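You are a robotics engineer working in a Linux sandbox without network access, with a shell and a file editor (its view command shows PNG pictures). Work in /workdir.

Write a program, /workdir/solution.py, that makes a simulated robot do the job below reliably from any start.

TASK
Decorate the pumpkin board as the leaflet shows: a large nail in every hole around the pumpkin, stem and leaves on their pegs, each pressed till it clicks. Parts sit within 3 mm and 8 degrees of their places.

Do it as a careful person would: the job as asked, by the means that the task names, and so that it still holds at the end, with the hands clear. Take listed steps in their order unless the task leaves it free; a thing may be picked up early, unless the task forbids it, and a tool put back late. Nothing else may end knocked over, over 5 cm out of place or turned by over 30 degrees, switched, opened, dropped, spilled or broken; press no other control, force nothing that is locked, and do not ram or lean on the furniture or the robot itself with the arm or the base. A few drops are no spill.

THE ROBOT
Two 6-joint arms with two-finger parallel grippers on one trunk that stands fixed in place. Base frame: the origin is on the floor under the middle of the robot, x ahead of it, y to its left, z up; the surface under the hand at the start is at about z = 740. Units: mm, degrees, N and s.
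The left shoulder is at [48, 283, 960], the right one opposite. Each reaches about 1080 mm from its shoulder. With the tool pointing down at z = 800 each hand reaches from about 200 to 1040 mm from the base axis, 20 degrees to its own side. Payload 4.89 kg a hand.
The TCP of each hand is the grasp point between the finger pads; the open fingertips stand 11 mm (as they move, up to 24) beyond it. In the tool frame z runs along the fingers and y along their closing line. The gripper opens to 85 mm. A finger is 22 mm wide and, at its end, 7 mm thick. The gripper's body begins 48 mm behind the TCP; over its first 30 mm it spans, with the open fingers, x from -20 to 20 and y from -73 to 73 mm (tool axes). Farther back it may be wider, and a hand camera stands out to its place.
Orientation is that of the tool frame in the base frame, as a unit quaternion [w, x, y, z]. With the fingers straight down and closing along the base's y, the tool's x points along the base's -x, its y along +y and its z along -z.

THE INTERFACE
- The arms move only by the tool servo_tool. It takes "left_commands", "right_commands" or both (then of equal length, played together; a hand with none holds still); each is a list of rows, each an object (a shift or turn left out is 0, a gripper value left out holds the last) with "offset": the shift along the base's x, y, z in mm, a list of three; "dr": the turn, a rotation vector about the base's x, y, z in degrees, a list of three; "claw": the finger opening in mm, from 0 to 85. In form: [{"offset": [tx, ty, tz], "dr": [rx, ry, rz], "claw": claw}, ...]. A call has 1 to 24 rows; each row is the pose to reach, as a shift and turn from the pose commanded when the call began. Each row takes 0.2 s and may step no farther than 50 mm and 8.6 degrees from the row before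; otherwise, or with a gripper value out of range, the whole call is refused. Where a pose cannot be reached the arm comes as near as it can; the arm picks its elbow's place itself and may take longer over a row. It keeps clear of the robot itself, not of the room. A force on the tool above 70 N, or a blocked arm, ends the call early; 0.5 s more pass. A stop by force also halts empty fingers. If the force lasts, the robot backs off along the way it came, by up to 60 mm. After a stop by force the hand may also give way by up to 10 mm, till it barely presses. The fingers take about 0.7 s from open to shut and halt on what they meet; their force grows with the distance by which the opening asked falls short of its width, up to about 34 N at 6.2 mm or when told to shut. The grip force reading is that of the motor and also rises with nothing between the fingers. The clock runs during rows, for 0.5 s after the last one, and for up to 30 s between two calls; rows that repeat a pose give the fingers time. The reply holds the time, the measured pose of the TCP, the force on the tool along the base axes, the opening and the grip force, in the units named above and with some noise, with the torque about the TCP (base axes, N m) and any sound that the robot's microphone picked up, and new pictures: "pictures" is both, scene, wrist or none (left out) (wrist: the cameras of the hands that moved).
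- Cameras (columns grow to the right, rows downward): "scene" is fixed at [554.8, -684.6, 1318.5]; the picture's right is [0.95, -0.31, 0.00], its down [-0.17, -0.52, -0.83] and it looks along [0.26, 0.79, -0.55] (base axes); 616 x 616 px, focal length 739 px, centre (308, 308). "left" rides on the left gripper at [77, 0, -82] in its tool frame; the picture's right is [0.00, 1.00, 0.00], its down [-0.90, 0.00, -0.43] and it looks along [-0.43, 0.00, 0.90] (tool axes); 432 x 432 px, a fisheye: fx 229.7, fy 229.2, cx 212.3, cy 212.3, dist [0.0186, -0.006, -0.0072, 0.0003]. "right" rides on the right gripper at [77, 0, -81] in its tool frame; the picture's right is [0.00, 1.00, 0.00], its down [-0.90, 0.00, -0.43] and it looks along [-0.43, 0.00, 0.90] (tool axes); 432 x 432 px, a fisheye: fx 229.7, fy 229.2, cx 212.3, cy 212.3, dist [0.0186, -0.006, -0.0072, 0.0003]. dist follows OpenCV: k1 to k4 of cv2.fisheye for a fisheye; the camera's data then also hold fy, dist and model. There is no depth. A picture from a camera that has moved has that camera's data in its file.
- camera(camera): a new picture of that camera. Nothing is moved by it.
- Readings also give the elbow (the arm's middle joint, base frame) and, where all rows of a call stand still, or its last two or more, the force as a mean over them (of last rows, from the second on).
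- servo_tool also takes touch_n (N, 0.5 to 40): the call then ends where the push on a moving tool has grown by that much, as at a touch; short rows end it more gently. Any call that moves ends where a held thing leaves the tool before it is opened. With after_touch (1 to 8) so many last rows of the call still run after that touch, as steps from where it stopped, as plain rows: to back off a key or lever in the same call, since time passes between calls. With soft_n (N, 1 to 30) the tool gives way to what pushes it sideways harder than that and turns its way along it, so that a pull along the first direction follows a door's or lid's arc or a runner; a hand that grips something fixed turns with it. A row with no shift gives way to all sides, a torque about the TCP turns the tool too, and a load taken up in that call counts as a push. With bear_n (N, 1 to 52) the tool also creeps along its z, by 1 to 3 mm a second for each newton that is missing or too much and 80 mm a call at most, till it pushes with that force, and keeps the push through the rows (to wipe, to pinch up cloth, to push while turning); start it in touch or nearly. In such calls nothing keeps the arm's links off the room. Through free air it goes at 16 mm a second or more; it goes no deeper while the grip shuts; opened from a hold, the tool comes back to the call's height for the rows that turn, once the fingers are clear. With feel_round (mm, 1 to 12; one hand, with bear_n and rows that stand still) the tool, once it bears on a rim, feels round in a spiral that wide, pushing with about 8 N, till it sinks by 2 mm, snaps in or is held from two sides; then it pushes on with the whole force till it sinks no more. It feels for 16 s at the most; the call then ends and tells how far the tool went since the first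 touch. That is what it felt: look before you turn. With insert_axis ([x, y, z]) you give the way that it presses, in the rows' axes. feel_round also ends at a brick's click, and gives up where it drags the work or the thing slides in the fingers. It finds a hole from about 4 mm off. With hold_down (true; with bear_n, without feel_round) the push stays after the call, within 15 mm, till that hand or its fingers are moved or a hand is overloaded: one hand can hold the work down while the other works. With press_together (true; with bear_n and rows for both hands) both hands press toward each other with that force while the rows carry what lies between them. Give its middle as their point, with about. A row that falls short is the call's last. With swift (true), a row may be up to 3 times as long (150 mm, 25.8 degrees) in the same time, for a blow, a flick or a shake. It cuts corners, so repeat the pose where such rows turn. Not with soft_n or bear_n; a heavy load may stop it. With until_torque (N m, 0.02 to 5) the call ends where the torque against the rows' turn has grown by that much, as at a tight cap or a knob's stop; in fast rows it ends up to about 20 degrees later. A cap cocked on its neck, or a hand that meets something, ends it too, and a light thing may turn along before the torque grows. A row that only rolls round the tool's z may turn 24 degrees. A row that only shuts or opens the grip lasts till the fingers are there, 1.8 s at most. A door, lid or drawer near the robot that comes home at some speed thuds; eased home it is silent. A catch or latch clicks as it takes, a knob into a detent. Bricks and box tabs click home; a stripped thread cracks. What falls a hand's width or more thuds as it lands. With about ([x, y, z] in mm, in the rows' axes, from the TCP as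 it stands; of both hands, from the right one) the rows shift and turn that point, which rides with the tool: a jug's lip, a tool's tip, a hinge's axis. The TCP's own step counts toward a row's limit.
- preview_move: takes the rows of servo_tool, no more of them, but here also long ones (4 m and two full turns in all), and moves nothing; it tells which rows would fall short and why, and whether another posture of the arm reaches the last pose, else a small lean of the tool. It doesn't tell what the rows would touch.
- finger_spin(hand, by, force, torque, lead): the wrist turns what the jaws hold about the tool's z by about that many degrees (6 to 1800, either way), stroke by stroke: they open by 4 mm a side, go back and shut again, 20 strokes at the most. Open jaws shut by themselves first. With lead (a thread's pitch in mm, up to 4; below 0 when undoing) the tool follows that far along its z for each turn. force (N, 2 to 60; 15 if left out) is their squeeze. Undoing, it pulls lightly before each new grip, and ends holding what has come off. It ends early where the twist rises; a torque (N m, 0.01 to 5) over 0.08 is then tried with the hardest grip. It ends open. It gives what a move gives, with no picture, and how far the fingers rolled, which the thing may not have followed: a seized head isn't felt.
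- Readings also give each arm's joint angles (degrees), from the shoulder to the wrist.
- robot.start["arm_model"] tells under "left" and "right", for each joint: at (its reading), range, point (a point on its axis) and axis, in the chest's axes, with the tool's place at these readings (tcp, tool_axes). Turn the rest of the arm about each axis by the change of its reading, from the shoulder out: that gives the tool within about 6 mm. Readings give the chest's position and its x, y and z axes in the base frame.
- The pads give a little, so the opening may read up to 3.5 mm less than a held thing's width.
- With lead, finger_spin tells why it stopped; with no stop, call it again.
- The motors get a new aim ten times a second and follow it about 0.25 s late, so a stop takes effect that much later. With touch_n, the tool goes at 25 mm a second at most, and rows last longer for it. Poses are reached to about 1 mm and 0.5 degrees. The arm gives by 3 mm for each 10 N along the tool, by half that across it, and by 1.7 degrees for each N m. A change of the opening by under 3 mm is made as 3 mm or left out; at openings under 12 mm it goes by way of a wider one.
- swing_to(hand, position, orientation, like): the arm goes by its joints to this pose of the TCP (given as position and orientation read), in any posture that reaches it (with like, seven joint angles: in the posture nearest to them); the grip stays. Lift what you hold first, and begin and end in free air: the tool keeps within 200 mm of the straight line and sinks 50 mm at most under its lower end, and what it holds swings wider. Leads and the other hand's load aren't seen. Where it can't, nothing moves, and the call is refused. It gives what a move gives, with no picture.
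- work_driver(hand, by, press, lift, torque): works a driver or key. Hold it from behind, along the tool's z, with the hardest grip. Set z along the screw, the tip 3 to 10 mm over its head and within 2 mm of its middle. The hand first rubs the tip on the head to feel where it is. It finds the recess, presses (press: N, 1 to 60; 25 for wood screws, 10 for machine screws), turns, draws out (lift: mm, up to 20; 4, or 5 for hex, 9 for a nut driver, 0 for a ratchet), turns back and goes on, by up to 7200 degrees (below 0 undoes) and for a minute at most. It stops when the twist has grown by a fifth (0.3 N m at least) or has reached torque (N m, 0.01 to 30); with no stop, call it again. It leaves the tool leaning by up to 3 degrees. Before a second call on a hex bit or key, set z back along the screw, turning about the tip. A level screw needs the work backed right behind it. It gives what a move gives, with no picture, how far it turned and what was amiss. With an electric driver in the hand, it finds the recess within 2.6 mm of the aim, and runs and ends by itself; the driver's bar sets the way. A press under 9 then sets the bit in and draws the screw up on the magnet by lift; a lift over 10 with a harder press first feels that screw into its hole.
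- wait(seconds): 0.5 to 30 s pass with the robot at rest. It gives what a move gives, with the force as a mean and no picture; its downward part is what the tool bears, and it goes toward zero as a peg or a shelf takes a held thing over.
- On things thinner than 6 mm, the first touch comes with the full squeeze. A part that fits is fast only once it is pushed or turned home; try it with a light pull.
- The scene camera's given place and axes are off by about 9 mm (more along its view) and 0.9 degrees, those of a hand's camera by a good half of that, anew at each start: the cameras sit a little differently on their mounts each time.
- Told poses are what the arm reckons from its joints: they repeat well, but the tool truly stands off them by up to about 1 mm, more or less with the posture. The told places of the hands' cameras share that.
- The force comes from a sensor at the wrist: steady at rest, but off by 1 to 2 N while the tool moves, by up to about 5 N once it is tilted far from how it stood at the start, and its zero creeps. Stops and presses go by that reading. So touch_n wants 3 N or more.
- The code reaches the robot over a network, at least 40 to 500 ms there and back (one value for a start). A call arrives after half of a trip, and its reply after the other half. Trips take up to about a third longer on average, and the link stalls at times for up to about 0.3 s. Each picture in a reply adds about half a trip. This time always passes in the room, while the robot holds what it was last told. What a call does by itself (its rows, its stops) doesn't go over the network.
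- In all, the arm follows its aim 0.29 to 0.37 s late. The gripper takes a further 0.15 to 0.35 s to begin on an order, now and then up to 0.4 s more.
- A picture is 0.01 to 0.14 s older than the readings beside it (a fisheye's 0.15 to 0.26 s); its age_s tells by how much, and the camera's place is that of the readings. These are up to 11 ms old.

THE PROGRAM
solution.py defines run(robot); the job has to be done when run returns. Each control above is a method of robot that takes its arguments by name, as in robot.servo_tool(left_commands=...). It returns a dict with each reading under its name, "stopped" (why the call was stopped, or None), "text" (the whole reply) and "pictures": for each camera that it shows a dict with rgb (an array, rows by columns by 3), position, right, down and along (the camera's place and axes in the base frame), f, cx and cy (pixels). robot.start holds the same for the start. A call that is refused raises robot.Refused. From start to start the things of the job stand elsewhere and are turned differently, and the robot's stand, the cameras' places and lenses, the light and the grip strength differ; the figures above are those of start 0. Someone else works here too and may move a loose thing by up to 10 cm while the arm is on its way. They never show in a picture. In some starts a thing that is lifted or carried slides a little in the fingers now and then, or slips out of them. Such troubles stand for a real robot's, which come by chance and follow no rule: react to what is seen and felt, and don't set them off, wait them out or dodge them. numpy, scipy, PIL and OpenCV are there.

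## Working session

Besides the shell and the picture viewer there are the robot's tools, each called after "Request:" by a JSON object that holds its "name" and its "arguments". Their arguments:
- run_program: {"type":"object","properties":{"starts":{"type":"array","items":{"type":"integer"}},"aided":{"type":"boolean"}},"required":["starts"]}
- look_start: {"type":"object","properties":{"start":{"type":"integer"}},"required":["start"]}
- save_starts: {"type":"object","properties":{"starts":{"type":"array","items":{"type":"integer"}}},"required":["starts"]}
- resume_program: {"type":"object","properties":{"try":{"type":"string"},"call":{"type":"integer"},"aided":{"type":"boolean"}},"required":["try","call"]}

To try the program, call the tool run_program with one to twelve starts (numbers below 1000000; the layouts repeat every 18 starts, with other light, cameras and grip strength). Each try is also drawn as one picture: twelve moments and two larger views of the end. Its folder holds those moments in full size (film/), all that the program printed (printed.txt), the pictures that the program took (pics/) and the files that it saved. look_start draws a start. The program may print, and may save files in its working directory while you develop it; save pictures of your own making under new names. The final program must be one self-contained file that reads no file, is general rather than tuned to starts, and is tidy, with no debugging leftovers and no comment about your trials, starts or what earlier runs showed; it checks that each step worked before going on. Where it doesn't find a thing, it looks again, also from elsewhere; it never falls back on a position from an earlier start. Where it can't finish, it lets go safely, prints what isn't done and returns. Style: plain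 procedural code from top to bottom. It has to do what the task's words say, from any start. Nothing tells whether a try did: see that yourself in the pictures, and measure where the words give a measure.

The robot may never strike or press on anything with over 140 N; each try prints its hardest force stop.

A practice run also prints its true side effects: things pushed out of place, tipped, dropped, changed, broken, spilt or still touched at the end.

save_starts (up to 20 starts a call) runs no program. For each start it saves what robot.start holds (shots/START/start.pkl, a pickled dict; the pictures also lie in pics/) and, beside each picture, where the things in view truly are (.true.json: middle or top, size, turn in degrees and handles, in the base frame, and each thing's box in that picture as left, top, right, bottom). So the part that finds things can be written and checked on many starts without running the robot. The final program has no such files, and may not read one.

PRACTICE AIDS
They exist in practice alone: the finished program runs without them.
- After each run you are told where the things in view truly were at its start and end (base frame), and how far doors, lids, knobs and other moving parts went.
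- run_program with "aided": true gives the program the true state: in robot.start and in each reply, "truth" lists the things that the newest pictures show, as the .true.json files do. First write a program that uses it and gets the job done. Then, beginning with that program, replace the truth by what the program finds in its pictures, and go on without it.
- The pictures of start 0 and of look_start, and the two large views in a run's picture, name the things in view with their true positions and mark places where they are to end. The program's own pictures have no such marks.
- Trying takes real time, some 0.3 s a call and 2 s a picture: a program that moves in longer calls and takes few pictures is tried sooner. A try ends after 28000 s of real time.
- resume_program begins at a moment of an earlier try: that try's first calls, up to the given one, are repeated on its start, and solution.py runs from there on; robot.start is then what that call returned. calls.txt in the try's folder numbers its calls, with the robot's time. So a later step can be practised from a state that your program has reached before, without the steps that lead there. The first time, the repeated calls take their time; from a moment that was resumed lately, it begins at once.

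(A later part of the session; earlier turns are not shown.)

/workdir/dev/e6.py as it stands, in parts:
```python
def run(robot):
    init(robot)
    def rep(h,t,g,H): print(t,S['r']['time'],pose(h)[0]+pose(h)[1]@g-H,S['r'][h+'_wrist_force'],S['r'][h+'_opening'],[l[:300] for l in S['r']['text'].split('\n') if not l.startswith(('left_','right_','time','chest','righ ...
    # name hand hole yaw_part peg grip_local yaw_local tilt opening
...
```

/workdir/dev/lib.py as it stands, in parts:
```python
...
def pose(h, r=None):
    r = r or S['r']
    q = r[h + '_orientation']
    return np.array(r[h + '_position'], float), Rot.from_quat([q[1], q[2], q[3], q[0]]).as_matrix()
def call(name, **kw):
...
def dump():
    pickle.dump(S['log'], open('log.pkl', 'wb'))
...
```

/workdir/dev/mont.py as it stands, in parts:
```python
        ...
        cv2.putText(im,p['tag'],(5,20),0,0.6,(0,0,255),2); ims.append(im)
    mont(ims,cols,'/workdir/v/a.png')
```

Request:
{"name": "run_program", "arguments": {"starts": [9,10,11,12,13,14,15,16,17], "aided": true}}

```text
start 9: the program ran to its end; ended at 143 s after 102 calls; force stops 0; side effects: none; picture: runs/011_start9/film.png
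truly, at the start (base frame, mm): drilled pumpkin board middle [810.0, 25.0, 753.0], turned -90.0 degrees; large nail middle [610.0, -99.0, 743.0], turned -8.0 degrees; large nail middle [918.0, 261.0, 743.0], turned 117.0 degrees; large nail middle [535.0, 77.0, 743.0], turned 24.0 degrees; large nail middle [867.0, 314.0, 743.0], turned -171.0 degrees; large nail middle [581.0, 213.0, 743.0], turned 170.0 degrees; large nail middle [622.0, 75.0, 743.0], turned 116.0 degrees; large nail middle [885.0, 218.0, 743.0], turned -100.0 degrees; large nail middle [938.0, 190.0, 743.0], turned -90.0 degrees; large nail middle [643.0, -150.0, 743.0], turned 143.0 degrees; large nail middle [814.0, -282.0, 743.0], turned 100.0 degrees; large nail middle [741.0, -265.0, 743.0], turned 139.0 degrees; large nail middle [605.0, 23.0, 743.0], turned 162.0 degrees; large nail middle [824.0, -132.0, 743.0], turned -84.0 degrees; large nail middle [707.0, -126.0, 743.0], turned 109.0 degrees; large nail middle [921.0, -135.0, 743.0], turned 88.0 degrees
truly, at the end (base frame, mm): drilled pumpkin board middle [810.0, 25.0, 753.0], turned -90.0 degrees; large nail middle [610.0, -99.0, 743.0], turned -8.0 degrees; large nail middle [918.0, 261.0, 743.0], turned 117.0 degrees; large nail middle [535.0, 77.0, 743.0], turned 24.0 degrees; large nail middle [867.0, 314.0, 743.0], turned -171.0 degrees; large nail middle [581.0, 213.0, 743.0], turned 170.0 degrees; large nail middle [622.0, 75.0, 743.0], turned 116.0 degrees; large nail middle [885.0, 218.0, 743.0], turned -100.0 degrees; large nail middle [938.0, 190.0, 743.0], turned -90.0 degrees; large nail middle [643.0, -150.0, 743.0], turned 143.0 degrees; large nail middle [814.0, -282.0, 743.0], turned 100.0 degrees; large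 nail middle [741.0, -265.0, 743.0], turned 139.0 degrees; large nail middle [605.0, 23.0, 743.0], turned 162.0 degrees; large nail middle [824.0, -132.0, 743.0], turned -84.0 degrees; large nail middle [707.0, -126.0, 743.0], turned 109.0 degrees; large nail middle [921.0, -135.0, 743.0], turned 88.0 degrees

start 10: the program ran to its end; ended at 170 s after 102 calls; force stops 0; side effects: none; picture: runs/011_start10/film.png
truly, at the start (base frame, mm): drilled pumpkin board middle [810.0, 25.0, 753.0], turned -90.0 degrees; large nail middle [858.0, 329.0, 743.0], turned 10.0 degrees; large nail middle [927.0, 176.0, 743.0], turned 66.0 degrees; large nail middle [649.0, 140.0, 743.0], turned 129.0 degrees; large nail middle [566.0, 28.0, 743.0], turned -126.0 degrees; large nail middle [632.0, 70.0, 743.0], turned -159.0 degrees; large nail middle [583.0, 265.0, 743.0], turned -116.0 degrees; large nail middle [820.0, 338.0, 743.0], turned -13.0 degrees; large nail middle [675.0, 344.0, 743.0], turned 88.0 degrees; large nail middle [636.0, -178.0, 743.0], turned 99.0 degrees; large nail middle [928.0, -160.0, 743.0], turned -11.0 degrees; large nail middle [848.0, -216.0, 743.0], turned -174.0 degrees; large nail middle [1025.0, -252.0, 743.0], turned 32.0 degrees; large nail middle [625.0, 16.0, 743.0], turned 138.0 degrees; large nail middle [804.0, -251.0, 743.0], turned -85.0 degrees; large nail middle [653.0, -38.0, 743.0], turned -72.0 degrees
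truly, at the end (base frame, mm): drilled pumpkin board middle [810.0, 25.0, 753.0], turned -90.0 degrees; large nail middle [858.0, 329.0, 743.0], turned 10.0 degrees; large nail middle [927.0, 176.0, 743.0], turned 66.0 degrees; large nail middle [649.0, 140.0, 743.0], turned 129.0 degrees; large nail middle [566.0, 28.0, 743.0], turned -126.0 degrees; large nail middle [632.0, 70.0, 743.0], turned -159.0 degrees; large nail middle [583.0, 265.0, 743.0], turned -116.0 degrees; large nail middle [820.0, 338.0, 743.0], turned -13.0 degrees; large nail middle [675.0, 344.0, 743.0], turned 88.0 degrees; large nail middle [636.0, -178.0, 743.0], turned 99.0 degrees; large nail middle [928.0, -160.0, 743.0], turned -11.0 degrees; large nail middle [848.0, -216.0, 743.0], turned -174.0 degrees; large nail middle [1025.0, -252.0, 743.0], turned 32.0 degrees; large nail middle [625.0, 16.0, 743.0], turned 138.0 degrees; large nail middle [804.0, -251.0, 743.0], turned -85.0 degrees; large nail middle [653.0, -38.0, 743.0], turned -72.0 degrees

start 11: the program ran to its end; ended at 148 s after 102 calls; force stops 0; side effects: none; picture: runs/011_start11/film.png
truly, at the start (base frame, mm): drilled pumpkin board middle [810.0, 25.0, 753.0], turned -90.0 degrees; large nail middle [644.0, 288.0, 743.0], turned -126.0 degrees; large nail middle [885.0, 223.0, 743.0], turned -78.0 degrees; large nail middle [840.0, 292.0, 743.0], turned -106.0 degrees; large nail middle [719.0, 339.0, 743.0], turned 89.0 degrees; large nail middle [589.0, 171.0, 743.0], turned 129.0 degrees; large nail middle [529.0, 162.0, 743.0], turned -155.0 degrees; large nail middle [625.0, 53.0, 743.0], turned 145.0 degrees; large nail middle [678.0, 185.0, 743.0], turned 107.0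 degrees; large nail middle [824.0, -236.0, 743.0], turned 160.0 degrees; large nail middle [570.0, -30.0, 743.0], turned 53.0 degrees; large nail middle [586.0, -198.0, 743.0], turned 180.0 degrees; large nail middle [967.0, -92.0, 743.0], turned 26.0 degrees; large nail middle [662.0, -75.0, 743.0], turned 158.0 degrees; large nail middle [842.0, -215.0, 743.0], turned 26.0 degrees; large nail middle [949.0, -268.0, 743.0], turned 50.0 degrees
truly, at the end (base frame, mm): drilled pumpkin board middle [810.0, 25.0, 753.0], turned -90.0 degrees; large nail middle [644.0, 288.0, 743.0], turned -126.0 degrees; large nail middle [885.0, 223.0, 743.0], turned -78.0 degrees; large nail middle [840.0, 292.0, 743.0], turned -106.0 degrees; large nail middle [719.0, 339.0, 743.0], turned 89.0 degrees; large nail middle [589.0, 171.0, 743.0], turned 129.0 degrees; large nail middle [529.0, 162.0, 743.0], turned -155.0 degrees; large nail middle [625.0, 53.0, 743.0], turned 145.0 degrees; large nail middle [678.0, 185.0, 743.0], turned 107.0 degrees; large nail middle [824.0, -236.0, 743.0], turned 160.0 degrees; large nail middle [570.0, -30.0, 743.0], turned 53.0 degrees; large nail middle [586.0, -198.0, 743.0], turned 180.0 degrees; large nail middle [967.0, -92.0, 743.0], turned 26.0 degrees; large nail middle [662.0, -75.0, 743.0], turned 158.0 degrees; large nail middle [842.0, -215.0, 743.0], turned 26.0 degrees; large nail middle [949.0, -268.0, 743.0], turned 50.0 degrees

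start 12: the program ran to its end; ended at 159 s after 102 calls; force stops 0; side effects: none; picture: runs/011_start12/film.png
truly, at the start (base frame, mm): drilled pumpkin board middle [810.0, 25.0, 753.0], turned -90.0 degrees; large nail middle [958.0, 106.0, 743.0], turned -100.0 degrees; large nail middle [639.0, -70.0, 743.0], turned -88.0 degrees; large nail middle [635.0, 232.0, 743.0], turned 88.0 degrees; large nail middle [817.0, 308.0, 743.0], turned 94.0 degrees; large nail middle [516.0, 193.0, 743.0], turned -143.0 degrees; large nail middle [635.0, 138.0, 743.0], turned 154.0 degrees; large nail middle [720.0, 248.0, 767.0], turned 66.0 degrees; large nail middle [792.0, 368.0, 743.0], turned 136.0 degrees; large nail middle [526.0, -12.0, 743.0], turned -146.0 degrees; large nail middle [676.0, -259.0, 743.0], turned -98.0 degrees; large nail middle [800.0, -242.0, 743.0], turned 41.0 degrees; large nail middle [860.0, -132.0, 743.0], turned 99.0 degrees; large nail middle [627.0, -178.0, 743.0], turned 156.0 degrees; large nail middle [545.0, -235.0, 743.0], turned 161.0 degrees; large nail middle [969.0, -252.0, 743.0], turned -4.0 degrees
truly, at the end (base frame, mm): drilled pumpkin board middle [810.0, 25.0, 753.0], turned -90.0 degrees; large nail middle [958.0, 106.0, 743.0], turned -100.0 degrees; large nail middle [639.0, -70.0, 743.0], turned -88.0 degrees; large nail middle [635.0, 232.0, 743.0], turned 88.0 degrees; large nail middle [817.0, 308.0, 743.0], turned 94.0 degrees; large nail middle [516.0, 193.0, 743.0], turned -143.0 degrees; large nail middle [635.0, 138.0, 743.0], turned 154.0 degrees; large nail middle [720.0, 248.0, 767.0], turned 66.0 degrees; large nail middle [792.0, 368.0, 743.0], turned 136.0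 degrees; large nail middle [526.0, -12.0, 743.0], turned -146.0 degrees; large nail middle [676.0, -259.0, 743.0], turned -98.0 degrees; large nail middle [800.0, -242.0, 743.0], turned 41.0 degrees; large nail middle [860.0, -132.0, 743.0], turned 99.0 degrees; large nail middle [627.0, -178.0, 743.0], turned 156.0 degrees; large nail middle [545.0, -235.0, 743.0], turned 161.0 degrees; large nail middle [969.0, -252.0, 743.0], turned -4.0 degrees

start 13: the program ran to its end; ended at 183 s after 102 calls; force stops 0; side effects: none; picture: runs/011_start13/film.png
truly, at the start (base frame, mm): drilled pumpkin board middle [810.0, 25.0, 753.0], turned -90.0 degrees; large nail middle [773.0, 369.0, 743.0], turned 81.0 degrees; large nail middle [1044.0, 281.0, 743.0], turned -49.0 degrees; large nail middle [611.0, 122.0, 743.0], turned 120.0 degrees; large nail middle [625.0, -4.0, 743.0], turned -6.0 degrees; large nail middle [781.0, 295.0, 743.0], turned 104.0 degrees; large nail middle [632.0, 257.0, 743.0], turned 65.0 degrees; large nail middle [719.0, 178.0, 743.0], turned 43.0 degrees; large nail middle [676.0, 300.0, 743.0], turned 88.0 degrees; large nail middle [669.0, -20.0, 743.0], turned 139.0 degrees; large nail middle [982.0, -265.0, 743.0], turned 58.0 degrees; large nail middle [592.0, -194.0, 743.0], turned 139.0 degrees; large nail middle [663.0, -58.0, 743.0], turned 106.0 degrees; large nail middle [619.0, 157.0, 743.0], turned 53.0 degrees; large nail middle [704.0, -121.0, 743.0], turned 122.0 degrees; large nail middle [586.0, 26.0, 743.0], turned 143.0 degrees
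truly, at the end (base frame, mm): drilled pumpkin board middle [810.0, 25.0, 753.0], turned -90.0 degrees; large nail middle [773.0, 369.0, 743.0], turned 81.0 degrees; large nail middle [1044.0, 281.0, 743.0], turned -49.0 degrees; large nail middle [611.0, 122.0, 743.0], turned 120.0 degrees; large nail middle [625.0, -4.0, 743.0], turned -6.0 degrees; large nail middle [781.0, 295.0, 743.0], turned 104.0 degrees; large nail middle [632.0, 257.0, 743.0], turned 65.0 degrees; large nail middle [719.0, 178.0, 743.0], turned 43.0 degrees; large nail middle [676.0, 300.0, 743.0], turned 88.0 degrees; large nail middle [669.0, -20.0, 743.0], turned 139.0 degrees; large nail middle [982.0, -265.0, 743.0], turned 58.0 degrees; large nail middle [663.0, -58.0, 743.0], turned 106.0 degrees; large nail middle [619.0, 157.0, 743.0], turned 53.0 degrees; large nail middle [704.0, -121.0, 743.0], turned 122.0 degrees; large nail middle [586.0, 26.0, 743.0], turned 143.0 degrees; large nail middle [625.0, -141.0, 743.0], turned -157.0 degrees

start 14: the program ran to its end; ended at 157 s after 102 calls; force stops 0; side effects: none; picture: runs/011_start14/film.png
truly, at the start (base frame, mm): drilled pumpkin board middle [810.0, 25.0, 753.0], turned -90.0 degrees; large nail middle [863.0, 218.0, 743.0], turned -15.0 degrees; large nail middle [720.0, 339.0, 743.0], turned 45.0 degrees; large nail middle [781.0, 320.0, 743.0], turned 132.0 degrees; large nail middle [633.0, 213.0, 743.0], turned -14.0 degrees; large nail middle [593.0, 293.0, 743.0], turned -24.0 degrees; large nail middle [617.0, -231.0, 743.0], turned 173.0 degrees; large nail middle [556.0, 41.0, 743.0], turned 107.0 degrees; large nail middle [608.0, -63.0, 743.0], turned 119.0 degrees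; large nail middle [868.0, -158.0, 743.0], turned -88.0 degrees; large nail middle [928.0, -181.0, 743.0], turned 131.0 degrees; large nail middle [645.0, 42.0, 743.0], turned -127.0 degrees; large nail middle [959.0, -96.0, 743.0], turned -63.0 degrees; curly stem middle [903.0, -257.0, 746.0], turned 59.0 degrees; thick green leaf middle [543.0, 114.0, 746.0], turned 77.0 degrees; thick yellow leaf middle [793.0, 401.0, 746.0], turned 109.0 degrees
truly, at the end (base frame, mm): drilled pumpkin board middle [810.0, 25.0, 753.0], turned -90.0 degrees; large nail middle [863.0, 218.0, 743.0], turned -15.0 degrees; large nail middle [720.0, 339.0, 743.0], turned 45.0 degrees; large nail middle [905.0, 216.0, 743.0], turned 161.0 degrees; large nail middle [781.0, 320.0, 743.0], turned 132.0 degrees; large nail middle [633.0, 213.0, 743.0], turned -14.0 degrees; large nail middle [852.0, 318.0, 743.0], turned 109.0 degrees; large nail middle [639.0, 139.0, 743.0], turned 98.0 degrees; large nail middle [593.0, 293.0, 743.0], turned -24.0 degrees; large nail middle [617.0, -231.0, 743.0], turned 173.0 degrees; large nail middle [556.0, 41.0, 743.0], turned 107.0 degrees; large nail middle [608.0, -63.0, 743.0], turned 119.0 degrees; large nail middle [868.0, -158.0, 743.0], turned -88.0 degrees; large nail middle [928.0, -181.0, 743.0], turned 131.0 degrees; large nail middle [645.0, 42.0, 743.0], turned -127.0 degrees; large nail middle [959.0, -96.0, 743.0], turned -63.0 degrees

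start 15: the program ran to its end; ended at 141 s after 102 calls; force stops 0; side effects: none; picture: runs/011_start15/film.png
truly, at the start (base frame, mm): drilled pumpkin board middle [796.0, 13.0, 753.0], turned -89.0 degrees; large nail middle [869.0, 178.0, 743.0], turned -24.0 degrees; large nail middle [779.0, 354.0, 743.0], turned -180.0 degrees; large nail middle [593.0, 38.0, 743.0], turned -131.0 degrees; large nail middle [772.0, 205.0, 766.0], turned 50.0 degrees; large nail middle [534.0, 252.0, 743.0], turned 26.0 degrees; large nail middle [612.0, -100.0, 743.0], turned -140.0 degrees; large nail middle [718.0, 338.0, 743.0], turned 145.0 degrees; large nail middle [521.0, 193.0, 743.0], turned 137.0 degrees; large nail middle [606.0, 142.0, 743.0], turned -169.0 degrees; large nail middle [724.0, -259.0, 743.0], turned 159.0 degrees; large nail middle [943.0, -179.0, 743.0], turned -67.0 degrees; large nail middle [961.0, -243.0, 743.0], turned -23.0 degrees; large nail middle [596.0, -51.0, 743.0], turned -95.0 degrees; large nail middle [967.0, 20.0, 743.0], turned 53.0 degrees; large nail middle [569.0, -146.0, 743.0], turned 162.0 degrees
truly, at the end (base frame, mm): drilled pumpkin board middle [796.0, 13.0, 753.0], turned -89.0 degrees; large nail middle [869.0, 178.0, 743.0], turned -24.0 degrees; large nail middle [779.0, 354.0, 743.0], turned -180.0 degrees; large nail middle [593.0, 38.0, 743.0], turned -131.0 degrees; large nail middle [772.0, 205.0, 766.0], turned 50.0 degrees; large nail middle [534.0, 252.0, 743.0], turned 26.0 degrees; large nail middle [612.0, -100.0, 743.0], turned -140.0 degrees; large nail middle [718.0, 338.0, 743.0], turned 145.0 degrees; large nail middle [521.0, 193.0, 743.0], turned 137.0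 degrees; large nail middle [606.0, 142.0, 743.0], turned -169.0 degrees; large nail middle [724.0, -259.0, 743.0], turned 159.0 degrees; large nail middle [943.0, -179.0, 743.0], turned -67.0 degrees; large nail middle [961.0, -243.0, 743.0], turned -23.0 degrees; large nail middle [596.0, -51.0, 743.0], turned -95.0 degrees; large nail middle [967.0, 20.0, 743.0], turned 53.0 degrees; large nail middle [569.0, -146.0, 743.0], turned 162.0 degrees

start 16: the program ran to its end; ended at 150 s after 102 calls; force stops 0; side effects: none; picture: runs/011_start16/film.png
truly, at the start (base frame, mm): drilled pumpkin board middle [810.0, 125.0, 753.0], turned -90.0 degrees; large nail middle [643.0, 208.0, 743.0], turned 118.0 degrees; large nail middle [859.0, 450.0, 743.0], turned -83.0 degrees; large nail middle [793.0, 425.0, 743.0], turned 124.0 degrees; large nail middle [629.0, 143.0, 743.0], turned 129.0 degrees; large nail middle [534.0, 378.0, 743.0], turned 99.0 degrees; large nail middle [708.0, 429.0, 743.0], turned 167.0 degrees; large nail middle [968.0, 172.0, 743.0], turned 111.0 degrees; large nail middle [577.0, 281.0, 743.0], turned 85.0 degrees; large nail middle [741.0, -152.0, 743.0], turned 40.0 degrees; large nail middle [618.0, -68.0, 743.0], turned -162.0 degrees; large nail middle [877.0, -57.0, 743.0], turned 69.0 degrees; large nail middle [889.0, -181.0, 743.0], turned 13.0 degrees; large nail middle [561.0, -121.0, 743.0], turned -92.0 degrees; large nail middle [953.0, -31.0, 743.0], turned -94.0 degrees; large nail middle [859.0, -121.0, 743.0], turned -175.0 degrees
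truly, at the end (base frame, mm): drilled pumpkin board middle [810.0, 125.0, 753.0], turned -90.0 degrees; large nail middle [643.0, 208.0, 743.0], turned 118.0 degrees; large nail middle [859.0, 450.0, 743.0], turned -83.0 degrees; large nail middle [793.0, 425.0, 743.0], turned 124.0 degrees; large nail middle [629.0, 143.0, 743.0], turned 129.0 degrees; large nail middle [534.0, 378.0, 743.0], turned 99.0 degrees; large nail middle [708.0, 429.0, 743.0], turned 167.0 degrees; large nail middle [968.0, 172.0, 743.0], turned 111.0 degrees; large nail middle [577.0, 281.0, 743.0], turned 85.0 degrees; large nail middle [741.0, -152.0, 743.0], turned 40.0 degrees; large nail middle [618.0, -68.0, 743.0], turned -162.0 degrees; large nail middle [877.0, -57.0, 743.0], turned 69.0 degrees; large nail middle [889.0, -181.0, 743.0], turned 13.0 degrees; large nail middle [561.0, -121.0, 743.0], turned -92.0 degrees; large nail middle [953.0, -31.0, 743.0], turned -94.0 degrees; large nail middle [859.0, -121.0, 743.0], turned -175.0 degrees

start 17: the program ran to its end; ended at 140 s after 102 calls; force stops 0; side effects: none; picture: runs/011_start17/film.png
truly, at the start (base frame, mm): drilled pumpkin board middle [810.0, 25.0, 753.0], turned -90.0 degrees; large nail middle [736.0, 353.0, 743.0], turned 20.0 degrees; large nail middle [588.0, 20.0, 743.0], turned 93.0 degrees; large nail middle [786.0, 330.0, 743.0], turned 175.0 degrees; large nail middle [612.0, 207.0, 743.0], turned 82.0 degrees; large nail middle [691.0, 184.0, 743.0], turned 86.0 degrees; large nail middle [878.0, 312.0, 743.0], turned 176.0 degrees; large nail middle [1018.0, 305.0, 743.0], turned -60.0 degrees; large nail middle [598.0, 274.0, 743.0], turned 82.0 degrees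; large nail middle [887.0, -220.0, 743.0], turned 101.0 degrees; large nail middle [642.0, -166.0, 743.0], turned 37.0 degrees; large nail middle [617.0, -28.0, 743.0], turned 97.0 degrees; large nail middle [760.0, -252.0, 743.0], turned -114.0 degrees; large nail middle [894.0, -144.0, 743.0], turned -95.0 degrees; large nail middle [616.0, -110.0, 743.0], turned -133.0 degrees; large nail middle [584.0, 110.0, 743.0], turned -147.0 degrees
truly, at the end (base frame, mm): drilled pumpkin board middle [810.0, 25.0, 753.0], turned -90.0 degrees; large nail middle [736.0, 353.0, 743.0], turned 20.0 degrees; large nail middle [588.0, 20.0, 743.0], turned 93.0 degrees; large nail middle [786.0, 330.0, 743.0], turned 175.0 degrees; large nail middle [612.0, 207.0, 743.0], turned 82.0 degrees; large nail middle [691.0, 184.0, 743.0], turned 86.0 degrees; large nail middle [878.0, 312.0, 743.0], turned 176.0 degrees; large nail middle [1018.0, 305.0, 743.0], turned -60.0 degrees; large nail middle [598.0, 274.0, 743.0], turned 82.0 degrees; large nail middle [887.0, -220.0, 743.0], turned 101.0 degrees; large nail middle [642.0, -166.0, 743.0], turned 37.0 degrees; large nail middle [617.0, -28.0, 743.0], turned 97.0 degrees; large nail middle [760.0, -252.0, 743.0], turned -114.0 degrees; large nail middle [894.0, -144.0, 743.0], turned -95.0 degrees; large nail middle [616.0, -110.0, 743.0], turned -133.0 degrees; large nail middle [584.0, 110.0, 743.0], turned -147.0 degrees
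```

```bash
mkdir -p /workdir/src; cd /workdir/src
cat > 00_head.py <<'E'
"""Decorates the pumpkin board: stem, leaves, the right eight nails, then the left eight.

Units are mm, degrees and N. A hand's attitude is (yaw, tilt): yaw about the vertical, tilt about
the fingers' closing line, positive where the hand's camera goes up.
"""
import cv2
import numpy as np
from scipy import ndimage
from scipy.optimize import least_squares, minimize
from scipy.spatial.transform import Rotation

HANDS = ('right', 'left')
SIDE = {'right': -1, 'left': 1}
UP = np.array([0.0, 0.0, 1.0])

# The kit, in the board's frame: origin in the board's middle, the stem toward +y.
BOARD_HALF, BOARD_THICK = 125.0, 18.0
HOLES = np.array([
    (26.75, 53.2), (58.44, 44.05), (83.4, 20.77), (96.23, -10.18), (91.62, -43.75), (75.33, -73.31),
    (45.78, -88.27), (13.99, -94.16), (-19.61, -93.68), (-51.39, -91.79), (-79.91, -73.62),
    (-96.27, -43.92), (-97.33, -10.3), (-82.4, 20.4), (-60.0, 45.38), (-27.31, 54.77)])
PUMPKIN_MIDDLE = np.array([0.0, -20.0])
PUMPKIN_RADII = np.array([
    102.2, 102.0, 101.6, 100.4, 98.3, 96.0, 93.9, 92.9, 88.4, 85.3, 82.0, 82.8, 81.8, 78.4, 74.8,
    73.7, 74.9, 78.7, 83.0, 84.5, 86.6, 90.0, 93.2, 94.7, 95.7, 95.9, 96.9, 98.4, 100.7, 103.0,
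    104.8, 105.7, 105.1, 104.8, 103.9, 103.2, 101.8, 99.7, 97.9, 95.5, 89.3, 89.7, 86.4, 82.1, 83.8,
    83.6, 81.5, 83.8, 87.3, 88.2, 88.3, 90.0, 94.8, 97.2, 98.3, 98.6, 99.4, 100.3, 100.9, 101.3])

S = {}

E
cat > 10_geom.py <<'E'

# ---------------------------------------------------------------- geometry and cameras

def turn(vector):
    return Rotation.from_rotvec(np.asarray(vector, float), degrees=True).as_matrix()


def attitude(yaw, tilt):
    return turn([0, 0, yaw]) @ turn([0, tilt, 0]) @ np.diag([-1.0, 1.0, -1.0])


def wrap(angle):
    return (angle + 180) % 360 - 180


def along(heading):
    a = np.radians(heading)
    return np.stack([np.cos(a), np.sin(a)], -1)


def heading_of(vector):
    return np.degrees(np.arctan2(vector[1], vector[0]))


def placed(pose, points):
    """Points of a thing's own frame in the base frame; pose is (x, y, yaw)."""
    c, s = along(pose[2])
    return np.asarray(points, float) @ np.array([[c, s], [-s, c]]) + pose[:2]


def at_height(points, z):
    points = np.asarray(points, float)
    return np.concatenate([points[..., :2], np.zeros_like(points[..., :1]) + np.asarray(z)[..., None]], -1)


def normals_of(outline):
    tangent = np.roll(outline, -1, 0) - np.roll(outline, 1, 0)
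    return np.c_[tangent[:, 1], -tangent[:, 0]] / np.linalg.norm(tangent, axis=1)[:, None]


def camera_of(pic, mount=None):
    """The camera's place and axes, corrected for how it truly sits on its mount."""
    mount = S['mount'][pic['hand']] if mount is None else mount
    key = tuple(mount)
    if pic.get('key') != key:
        pic['key'] = key
        pic['camera'] = pic['place'] + pic['axes'] @ mount[:3], pic['axes'] @ turn(mount[3:])
    return pic['camera']


def stretch(pic, angle):
    k, a = pic['dist'], angle * angle
    return 1 + a * (k[0] + a * (k[1] + a * (k[2] + a * k[3])))


def project(pic, points, mount=None):
    place, axes = camera_of(pic, mount)
    q = (np.asarray(points, float) - place) @ axes
    r = np.hypot(q[..., 0], q[..., 1]) + 1e-9
    angle = np.minimum(np.arctan2(r, q[..., 2]), 1.45)
    s = angle * stretch(pic, angle) / r
    return np.stack([pic['cx'] + pic['f'] * s * q[..., 0], pic['cy'] + pic['fy'] * s * q[..., 1]], -1)


def sample(pic, points, layer='grey', blend=cv2.INTER_LINEAR):
    """A layer of the picture where it shows these points."""
    uv = project(pic, points).astype(np.float32)
    shape = uv.shape[:-1]
    flat = uv.reshape(-1, 2)
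    padded = np.concatenate([flat, np.zeros((-len(flat) % 512, 2), np.float32)]).reshape(-1, 512, 2)
    out = cv2.remap(pic[layer], padded, None, blend)
    return out.reshape(-1, *out.shape[2:])[:len(flat)].reshape(shape + out.shape[2:])


def visible(pic, points):
    return sample(pic, points, 'clear', cv2.INTER_NEAREST) > 0


def grid(middle, half, step):
    """A square of points; columns run along x, rows along y."""
    a = np.arange(-round(half / step), round(half / step) + 1) * step
    return np.stack(np.meshgrid(a, a), -1) + middle[:2]


def fingertip(opening):
    return np.sqrt(57.5 ** 2 - (opening / 2 - 5.5) ** 2) - 33.0


def finger_boxes(opening):
    """The fingers and their links as boxes (x0, x1, y0, y1, z0, z1) in the tool frame."""
    y, tip = opening / 2, fingertip(opening)
    boxes = [(-11, 11, y, y + 7, tip - 20, tip), (-12, 12, y, y + 13, tip - 36, tip - 20),
             (-19, 19, y, y + 16, tip - 54, tip - 36), (-14, 14, y + 10, y + 32, -95, tip - 42)]
    return boxes + [(x0, x1, -y1, -y0, z0, z1) for x0, x1, y0, y1, z0, z1 in boxes]


def corners_of(box):
    return np.array([(x, y, z) for x in box[:2] for y in box[2:4] for z in box[4:]], float)


def prepare(raw, hand, position, axes, opening):
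    """A picture with its layers, and with the fingers and the lens's rim masked."""
    rgb = np.asarray(raw['rgb'], np.float32)
    u, _, vt = np.linalg.svd(np.array([raw['right'], raw['down'], raw['along']], float).T)
    pic = dict(hand=hand, place=np.array(raw['position'], float), axes=u @ vt, rgb=rgb, grey=rgb.mean(2),
               warm=1.5 * rgb[..., 0] - 0.5 * rgb[..., 2], tool=(position, axes), opening=opening,
               **{k: raw[k] for k in ('f', 'fy', 'cx', 'cy', 'dist')})
    mask_fingers(pic)
    return pic


def mask_fingers(pic):
    position, axes = pic['tool']
    rows, columns = np.indices(pic['grey'].shape)
    hidden = (np.hypot(columns - pic['cx'], rows - pic['cy']) > 1.03 * pic['f']).astype(np.uint8)
    hidden[[0, -1]] = hidden[:, [0, -1]] = 1
    y = pic['opening'] / 2
    shapes = [corners_of(box) for box in finger_boxes(pic['opening'])]
    shapes.append(corners_of((-25, 25, -75, 75, -90, -66)))
    for side in (-1, 1):
        shapes.append(np.r_[corners_of((-19, 19, side * 5, side * 20, -80, -72)),
                            corners_of((-19, 19, side * y, side * (y + 16), -40, -30))])
    for shape in shapes:
        hull = cv2.convexHull(np.round(project(pic, shape @ axes.T + position)).astype(np.int32))
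        cv2.fillConvexPoly(hidden, hull, 1)
    pic['clear'] = 1 - cv2.dilate(hidden, np.ones((5, 5), np.uint8))

E
cat > 30_board.py <<'E'

# ---------------------------------------------------------------- the board

PUMPKIN = PUMPKIN_MIDDLE + PUMPKIN_RADII[:, None] * along(np.arange(60) * 6.0)
PUMPKIN_NORMALS = normals_of(PUMPKIN)


def board_top(hand):
    return S['table'][hand] + BOARD_THICK


def board_template(yaw, step):
    """+1 where the board is white and -1 on the pumpkin, centred on the pumpkin."""
    half = round(125 / step)
    template = np.zeros((2 * half + 1, 2 * half + 1), np.float32)
    pose = np.array([0, 0, yaw])
    square = (BOARD_HALF - 4) * np.array([(-1, -1), (1, -1), (1, 1), (-1, 1)])
    for outline, value in ((square, 1), (PUMPKIN, -1)):
        points = placed(pose, outline - PUMPKIN_MIDDLE) / step + half
        cv2.fillPoly(template, [np.round(points * 16).astype(np.int32)], value, shift=4)
    return template


def search_board(pics, middle, half, yaws, step=3.0):
    """The pose at which the pictures look most like the board, and the correlation there."""
    points = grid(middle, half + 125, step)
    total, weight = np.zeros(points.shape[:2], np.float32), np.zeros(points.shape[:2], np.float32)
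    for pic in pics:
        surface = at_height(points, board_top(pic['hand']))
        near = (np.linalg.norm(surface - pic['place'], axis=-1) / 300).astype(np.float32) ** -8
        near *= visible(pic, surface)
        total += near * np.log(sample(pic, surface) + 10)
        weight += near
    seen = (weight > 0).astype(np.float32)
    image = total / (weight + 1e-12)
    best = (-1.0, None)
    for yaw in yaws:
        template = board_template(yaw, step)
        area = np.abs(template)
        n, t, i, ii, it = (cv2.matchTemplate(a, b, cv2.TM_CCORR) for a, b in (
            (seen, area), (seen, template), (image, area), (image * image, area), (image, template)))
        n = np.maximum(n, 1)
        spread = np.maximum(n - t * t / n, 0.25 * area.sum()) * np.maximum(ii - i * i / n, 0.01 * n)
        score = (it - i * t / n) / np.sqrt(spread)
        row, column = np.unravel_index(score.argmax(), score.shape)
        if score[row, column] > best[0]:
            centre = points[row + len(template) // 2, column + len(template) // 2]
            best = score[row, column], np.r_[placed(np.r_[centre, yaw], -PUMPKIN_MIDDLE), yaw]
    return best[1], best[0]


def edge_offsets(pic, points, normals, z, reach, layer='grey'):
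    """How far along each normal the layer rises most steeply, and by how much it rises there."""
    steps = np.arange(-reach - 2.0, reach + 2.01, 0.25)
    line = at_height(points[:, None] + steps[:, None] * normals[:, None], z)
    profile = sample(pic, line, layer, cv2.INTER_CUBIC)
    slope = ndimage.gaussian_filter1d(profile, 2.0, axis=1, order=1)
    k = 8 + slope[:, 8:-8].argmax(1)
    rows = np.arange(len(points))
    a, b, c = slope[rows, k - 1], slope[rows, k], slope[rows, k + 1]
    offset = steps[k] + 0.25 * np.clip(0.5 * (a - c) / np.minimum(a - 2 * b + c, -1e-6), -1, 1)
    rise = profile[rows, k + 8] - profile[rows, k - 8]
    return offset, np.where(visible(pic, line).all(1), rise, np.nan)


def find_ring(pic, point, reach):
    """The middle of an empty hole's ring near the point, or None."""
    step = 0.25
    r = np.linalg.norm(grid(np.zeros(2), 4.5, step), axis=-1)
    template = cv2.GaussianBlur(np.select([r < 1.7, r < 3.3], [-0.7, 1.0]).astype(np.float32), (0, 0), 2.0)
    z = board_top(pic['hand'])
    patch = at_height(grid(point, reach + 4.5, step), z)
    match = cv2.matchTemplate(sample(pic, patch, 'warm', cv2.INTER_CUBIC), template, cv2.TM_CCOEFF_NORMED)
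    row, column = np.unravel_index(match.argmax(), match.shape)
    if match[row, column] < 0.62 or min(row, column) == 0 or max(row, column) == len(match) - 1:
        return None
    around = (match[row, column - 1:column + 2], match[row - 1:row + 2, column])
    fine = np.array([0.5 * (a - c) / (a - 2 * b + c) for a, b, c in around])
    found = patch[row + len(r) // 2, column + len(r) // 2, :2] + step * fine
    return found if visible(pic, at_height(grid(found, 4, 4), z)).all() else None


def fit_board(pic, pose, empty):
    """Fits the board to one picture by the pumpkin's edge and the empty holes' rings.

    Returns the pose and the rings found, or None where the picture doesn't bear the pose out.
    """
    z = board_top(pic['hand'])
    rings = {}
    for reach in (7.0, 4.0, 2.0):
        points, normals = placed(pose, PUMPKIN), placed(np.r_[0, 0, pose[2]], PUMPKIN_NORMALS)
        offset, rise = edge_offsets(pic, points, normals, z, reach)
        good = np.nan_to_num(rise) > 25
        if good.sum() < 12:
            return None
        target = points + offset[:, None] * normals
        if reach == 2.0:
            rings = {i: find_ring(pic, placed(pose, HOLES[i]), 2.5) for i in empty}
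            rings = {i: ring for i, ring in rings.items() if ring is not None}
        start = pose

        def misfit(p):
            edges = ((placed(p, PUMPKIN) - target) * normals).sum(1)[good]
            holes = [4 * (placed(p, HOLES[i]) - ring) for i, ring in rings.items()]
            return np.concatenate([edges, *holes, 0.02 * (p - start)])

        fit = least_squares(misfit, pose, loss='cauchy' if reach < 5 else 'soft_l1', f_scale=0.8)
        pose = fit.x
    agreeing = (np.abs(fit.fun[:good.sum()]) < 1.0).sum()
    if agreeing < max(12, 0.6 * np.isfinite(rise).sum()):
        return None
    return pose, rings


def track_board(pic, pose, empty, reach=24):
    """Like fit_board, from a rougher pose."""
    fit = fit_board(pic, pose, empty)
    if fit is None or np.abs(fit[0] - pose).max() > 3:
        yaws = pose[2] + np.arange(-12, 13, 3.0)
        rough, _ = search_board([pic], placed(pose, PUMPKIN_MIDDLE), reach, yaws, 2.0)
        fit = fit_board(pic, rough, empty)
    return fit


def adjust_mount(hand, pics, pose):
    """Finds how the hand's camera sits, the table's height and the board's pose from views of the rings."""
    for _ in range(3):
        views = []
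        for pic in pics:
            fit = track_board(pic, pose, range(len(HOLES)))
            if fit and len(fit[1]) >= 3:
                seen = project(pic, at_height(np.array(list(fit[1].values())), board_top(hand)))
                views.append((pic, HOLES[list(fit[1])], seen))
        if len(views) < 4:
            return None

        def misfit(x):
            gaps = [project(pic, at_height(placed(x[6:9], holes), x[9] + BOARD_THICK), x[:6]) - seen
                    for pic, holes, seen in views]
            return np.r_[np.concatenate(gaps).ravel(), 0.02 * x[:3], 0.2 * x[3:6]]

        fit = least_squares(misfit, np.r_[S['mount'][hand], pose, S['table'][hand]], loss='soft_l1', f_scale=0.3)
        S['mount'][hand], pose, S['table'][hand] = fit.x[:6], fit.x[6:9], fit.x[9]
        for pic in pics:
            mask_fingers(pic)
    return pose if np.percentile(np.abs(fit.fun), 90) < 0.8 else None

E
cat > /workdir/dev/off.py <<'E'
# offline helpers
import glob,pickle,sys,time
for f in sorted(glob.glob('/workdir/src/[0-8]*.py')): exec(compile(open(f).read(),f,'exec'))
np.set_printoptions(precision=2, suppress=True, linewidth=200)
def pose_of(st,h):
    q=st[h+'_orientation']; return np.array(st[h+'_position'],float),Rotation.from_quat([q[1],q[2],q[3],q[0]]).as_matrix()
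def run_of(s): return f'010_start{s}' if s<9 else f'011_start{s}'
def load(run,cal=None):
    S['mount']={h:np.zeros(6) for h in HANDS}; S['table']={h:740.0 for h in HANDS}
    if cal: S['mount'],S['table'],S['board']=cal
    L=pickle.load(open(f'/workdir/runs/{run}/log.pkl','rb')); pics=[]; things=[]
    for p in L:
        for t in p.get('truth') or []:
            if not any(u['name']==t['name'] and np.linalg.norm(np.subtract(u['centre'],t['centre']))<2 for u in things): things.append(t)
        if p['cam'] in HANDS:
            q=prepare(p,p['cam'],*pose_of(p['state'],p['cam']),p['state'][p['cam']+'_opening']); q['tag']=p['tag']; pics.append(q)
    return pics,things
def mont(ims,cols,out='/workdir/v/a.png',size=None):
    ims=[np.clip(i,0,255).astype(np.uint8) for i in ims]
    ims=[np.dstack([i]*3) if i.ndim==2 else i[:,:,::-1] for i in ims]
    if size: ims=[cv2.resize(i,size if isinstance(size,tuple) else (size,size),interpolation=cv2.INTER_CUBIC) for i in ims]
    while len(ims)%cols: ims.append(np.zeros_like(ims[0]))
    cv2.imwrite(out,np.vstack([np.hstack(ims[i:i+cols]) for i in range(0,len(ims),cols)]))
E
cat > /workdir/dev/t1.py <<'E'
exec(open('/workdir/dev/off.py').read())
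cal={}
for s in range(18):
    pics,things=load(run_of(s)); t0=time.time()
    B=[t for t in things if 'board' in t['name']][0]
    hi=[p for p in pics if p['tag']==('high' if s>8 else 'survey')]
    pose,sc=search_board(hi,np.array([760,50]),330,np.arange(0,360,6.0),4.0)
    print(s,'true',B['centre'][:2],B['yaw'],'rough',pose,round(sc,2),round(time.time()-t0,1))
    for h in HANDS:
        t0=time.time(); p2=adjust_mount(h,[p for p in pics if p['tag']=='cal' and p['hand']==h],pose)
        print('   ',h,p2,S['mount'][h],round(S['table'][h],2),round(time.time()-t0,1))
        if p2 is not None: pose=p2
    cal[s]=(S['mount'],S['table'],pose)
pickle.dump(cal,open('/workdir/dev/cal.pkl','wb'))
E
cd /workdir; python3 dev/t1.py
```

```text
0 true [807.0, 22.0] -91.0 rough [803.89  19.91 264.  ] 0.94 0.2
    right None [0. 0. 0. 0. 0. 0.] 740.0 0.7
    left None [0. 0. 0. 0. 0. 0.] 740.0 0.6
1 true [634.0, 15.0] 174.0 rough [633.91  18.11 174.  ] 0.94 0.3
    right None [0. 0. 0. 0. 0. 0.] 740.0 0.7
    left None [0. 0. 0. 0. 0. 0.] 740.0 0.7
2 true [831.0, 19.0] 7.0 rough [827.84  13.56  12.  ] 0.95 0.2
    right None [0. 0. 0. 0. 0. 0.] 740.0 0.6
    left None [0. 0. 0. 0. 0. 0.] 740.0 0.6
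3 true [685.0, 28.0] -179.0 rough [684.  30. 180.] 0.93 0.2
    right None [0. 0. 0. 0. 0. 0.] 740.0 0.7
    left None [0. 0. 0. 0. 0. 0.] 740.0 0.7
4 true [827.0, 16.0] -93.0 rough [827.89  11.91 264.  ] 0.94 0.2
    right None [0. 0. 0. 0. 0. 0.] 740.0 0.7
    left [827.1   14.71 267.34] [ 1.52 -2.36 -0.79 -0.68  0.13  0.1 ] 738.92 1.1
5 true [772.0, 2.0] 89.0 rough [772.  -2.  90.] 0.94 0.2
    right [772.37   2.5   89.2 ] [ 6.81 -2.37  1.82 -0.15  0.44 -0.47] 738.72 1.1
    left None [0. 0. 0. 0. 0. 0.] 740.0 0.6
6 true [810.0, 75.0] -90.0 rough [808.  74. 270.] 0.96 0.2
    right None [0. 0. 0. 0. 0. 0.] 740.0 0.6
    left None [0. 0. 0. 0. 0. 0.] 740.0 0.7
7 true [810.0, 25.0] -90.0 rough [808.  26. 270.] 0.93 0.3
    right None [0. 0. 0. 0. 0. 0.] 740.0 0.7
    left None [0. 0. 0. 0. 0. 0.] 740.0 0.6
8 true [810.0, 25.0] -90.0 rough [807.89  19.91 264.  ] 0.95 0.2
    right None [0. 0. 0. 0. 0. 0.] 740.0 0.7
    left None [0. 0. 0. 0. 0. 0.] 740.0 0.6
9 true [810.0, 25.0] -90.0 rough [812.  30. 270.] 0.95 0.2
    right [809.78  24.19 270.1 ] [-2.79 -0.43  3.05 -0.15 -0.85  0.16] 738.7 1.0
    left [809.34  23.3  270.02] [-5.91  1.03 -0.73  0.88 -0.12 -0.04] 739.17 1.1
10 true [810.0, 25.0] -90.0 rough [808.  26. 270.] 0.95 0.2
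    right None [0. 0. 0. 0. 0. 0.] 740.0 0.6
    left None [0. 0. 0. 0. 0. 0.] 740.0 0.6
11 true [810.0, 25.0] -90.0 rough [808.  22. 270.] 0.94 0.2
    right None [0. 0. 0. 0. 0. 0.] 740.0 0.7
    left None [0. 0. 0. 0. 0. 0.] 740.0 0.7
12 true [810.0, 25.0] -90.0 rough [808.  18. 270.] 0.97 0.2
    right None [0. 0. 0. 0. 0. 0.] 740.0 0.7
    left None [0. 0. 0. 0. 0. 0.] 740.0 0.7
13 true [810.0, 25.0] -90.0 rough [812.  22. 270.] 0.94 0.2
    right None [0. 0. 0. 0. 0. 0.] 740.0 0.7
    left [809.66  24.81 270.18] [ 3.4  -2.11 -1.64  0.7  -0.27 -0.05] 740.16 1.0
14 true [810.0, 25.0] -90.0 rough [808.  22. 270.] 0.96 0.2
    right None [0. 0. 0. 0. 0. 0.] 740.0 0.7
    left None [0. 0. 0. 0. 0. 0.] 740.0 0.7
15 true [796.0, 13.0] -89.0 rough [792.  10. 270.] 0.96 0.2
    right None [0. 0. 0. 0. 0. 0.] 740.0 0.7
    left None [0. 0. 0. 0. 0. 0.] 740.0 0.7
16 true [810.0, 125.0] -90.0 rough [816. 118. 270.] 0.95 0.2
    right None [0. 0. 0. 0. 0. 0.] 740.0 0.7
    left None [0. 0. 0. 0. 0. 0.] 740.0 0.7
17 true [810.0, 25.0] -90.0 rough [812.  26. 270.] 0.95 0.2
    right None [0. 0. 0. 0. 0. 0.] 740.0 0.7
    left None [0. 0. 0. 0. 0. 0.] 740.0 0.7
```

```bash
cd /workdir; cat > dev/t2.py <<'E'
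exec(open('/workdir/dev/off.py').read())
pics,things=load(run_of(10)); pose=np.array([810,25,270.]); ims=[]
for p in [p for p in pics if p['tag']=='cal' and p['hand']=='right']:
    im=p['rgb'].copy(); im[p['clear']==0]+=[60,0,0]
    rough,sc=search_board([p], placed(pose, PUMPKIN_MIDDLE), 24, pose[2]+np.arange(-12,13,3.), 2.0)
    f=track_board(p,pose,range(16)); print(rough,sc,f and (f[0],len(f[1])))
    q=f[0] if f else rough
    off,rise=edge_offsets(p,placed(q,PUMPKIN),placed(np.r_[0,0,q[2]],PUMPKIN_NORMALS),758,4)
    print(np.round(np.where(np.isfinite(rise),off,9),1))
    for u in project(p,at_height(placed(q,PUMPKIN),758.)): cv2.circle(im,tuple(np.round(u).astype(int).tolist()),1,(0,255,0),-1)
    ims.append(im)
mont(ims,3,size=560)
E
python3 dev/t2.py
```

```text
[808.  23. 270.] 0.9400709 None
[-2.3 -2.2 -2.4 -2.4 -2.3 -2.9 -2.7 -3.  -0.  -2.  -3.2 -3.3 -4.2 -2.5 -2.  -2.7 -3.3 -3.  -2.6 -3.  -2.9 -3.5 -3.  -2.8 -2.5 -2.  -1.9 -2.1 -2.4 -1.9 -2.  -1.8 -1.2 -1.2 -0.9 -0.6 -0.2 -0.1 -0.3
  0.   0.1 -0.2  0.   0.  -0.1 -0.3 -0.3  0.1 -0.3 -0.7 -0.9 -0.3 -0.8 -1.1 -1.1 -1.3 -1.8 -2.  -2.  -2.2]
[805.97  19.95 267.  ] 0.7878021 None
[-2.7 -4.2 -4.2 -4.1 -3.2 -2.9 -3.1 -4.  -0.1  1.8 -0.8 -3.8 -1.8  0.3  0.8 -1.4 -2.9 -4.2 -4.2 -1.5 -2.6 -3.5 -3.1 -1.5 -0.7 -0.2 -0.5 -1.1 -1.4 -1.7 -1.1 -0.7  0.1 -0.3 -0.2 -0.3  0.2  0.1 -0.5
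  0.1 -0.1 -1.2 -0.5 -1.3 -2.4 -2.2 -2.6 -3.7 -4.  -3.9 -4.1 -4.2 -4.2 -4.2 -4.2 -4.2 -4.2  0.5  2.5 -4.2]
[807.97  27.95 267.  ] 0.8657834 None
[-3.1 -3.3 -3.5 -3.3 -2.2 -2.  -3.5 -3.6 -0.6 -1.  -3.8 -4.2 -4.  -3.  -2.9 -4.2 -4.2 -1.  -4.2 -4.2  0.5 -1.  -2.9 -0.9 -4.2 -4.2 -2.7 -4.2 -1.8  0.2 -4.2 -4.2 -3.8 -3.7 -3.4 -3.1 -2.2 -1.4 -1.7
 -0.7  1.5 -2.4  0.6  0.4 -2.6 -1.  -0.2 -3.4 -2.5 -1.9 -1.6 -2.8 -3.5 -2.6 -2.1 -1.9 -2.8 -3.  -2.8 -2.9]
[812.  27. 270.] 0.8379421 None
[-2.7 -2.5 -2.3 -2.3 -2.5 -2.6 -2.8 -3.   0.5 -1.7 -2.9 -2.9 -2.4 -2.2 -2.1 -2.4 -2.9 -3.  -2.5 -2.6 -2.9 -2.9 -2.7 -2.4 -2.3 -1.9 -2.2 -2.  -2.4 -2.2 -2.2 -2.2 -1.5 -1.6 -1.4 -1.3 -1.  -0.8 -0.9
 -0.5 -0.6 -0.7 -0.5 -0.5 -0.7 -0.9 -0.8 -0.7 -0.7 -1.  -1.  -0.8 -1.2 -1.3 -1.4 -1.5 -1.8 -2.3 -2.4 -2.1]
[809.97  15.95 267.  ] 0.8289222 None
[ 9.   9.   9.   9.   9.   0.8 -4.2  0.1 -2.5 -3.1 -1.9 -0.5 -3.9 -3.3  0.4 -1.4 -3.6  0.8 -4.2 -2.4 -2.9 -3.5 -2.8 -0.7 -0.2  0.5  0.6 -0.2 -0.5 -0.1 -0.2  0.8  1.3  1.1  0.8  0.5 -3.5  0.7  0.1
  0.5 -0.2 -0.8 -1.  -1.5 -2.1 -2.7 -3.2 -3.2 -4.2 -4.2 -4.2  9.   9.   9.   9.   9.   9.   9.   9.   9. ]
[814.  21. 270.] 0.9052765 None
[-2.7 -2.4 -2.8 -2.7 -3.2 -3.5 -3.6 -3.8 -4.  -3.2 -3.7 -3.8 -3.6 -3.2 -3.1 -3.5 -3.7 -3.9 -3.6 -3.7 -4.  -3.7 -3.3 -3.4  9.   9.   9.  -2.2 -2.5 -2.2 -1.9 -1.7 -1.1 -0.9 -0.7 -0.2  0.1  0.2  0.3
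  0.6  0.7  0.4  0.9  0.6  0.6  0.4  0.1  0.7  0.1 -0.1  0.1  0.1 -0.2 -0.5 -0.5 -1.  -1.5 -1.8 -1.9 -1.9]
```

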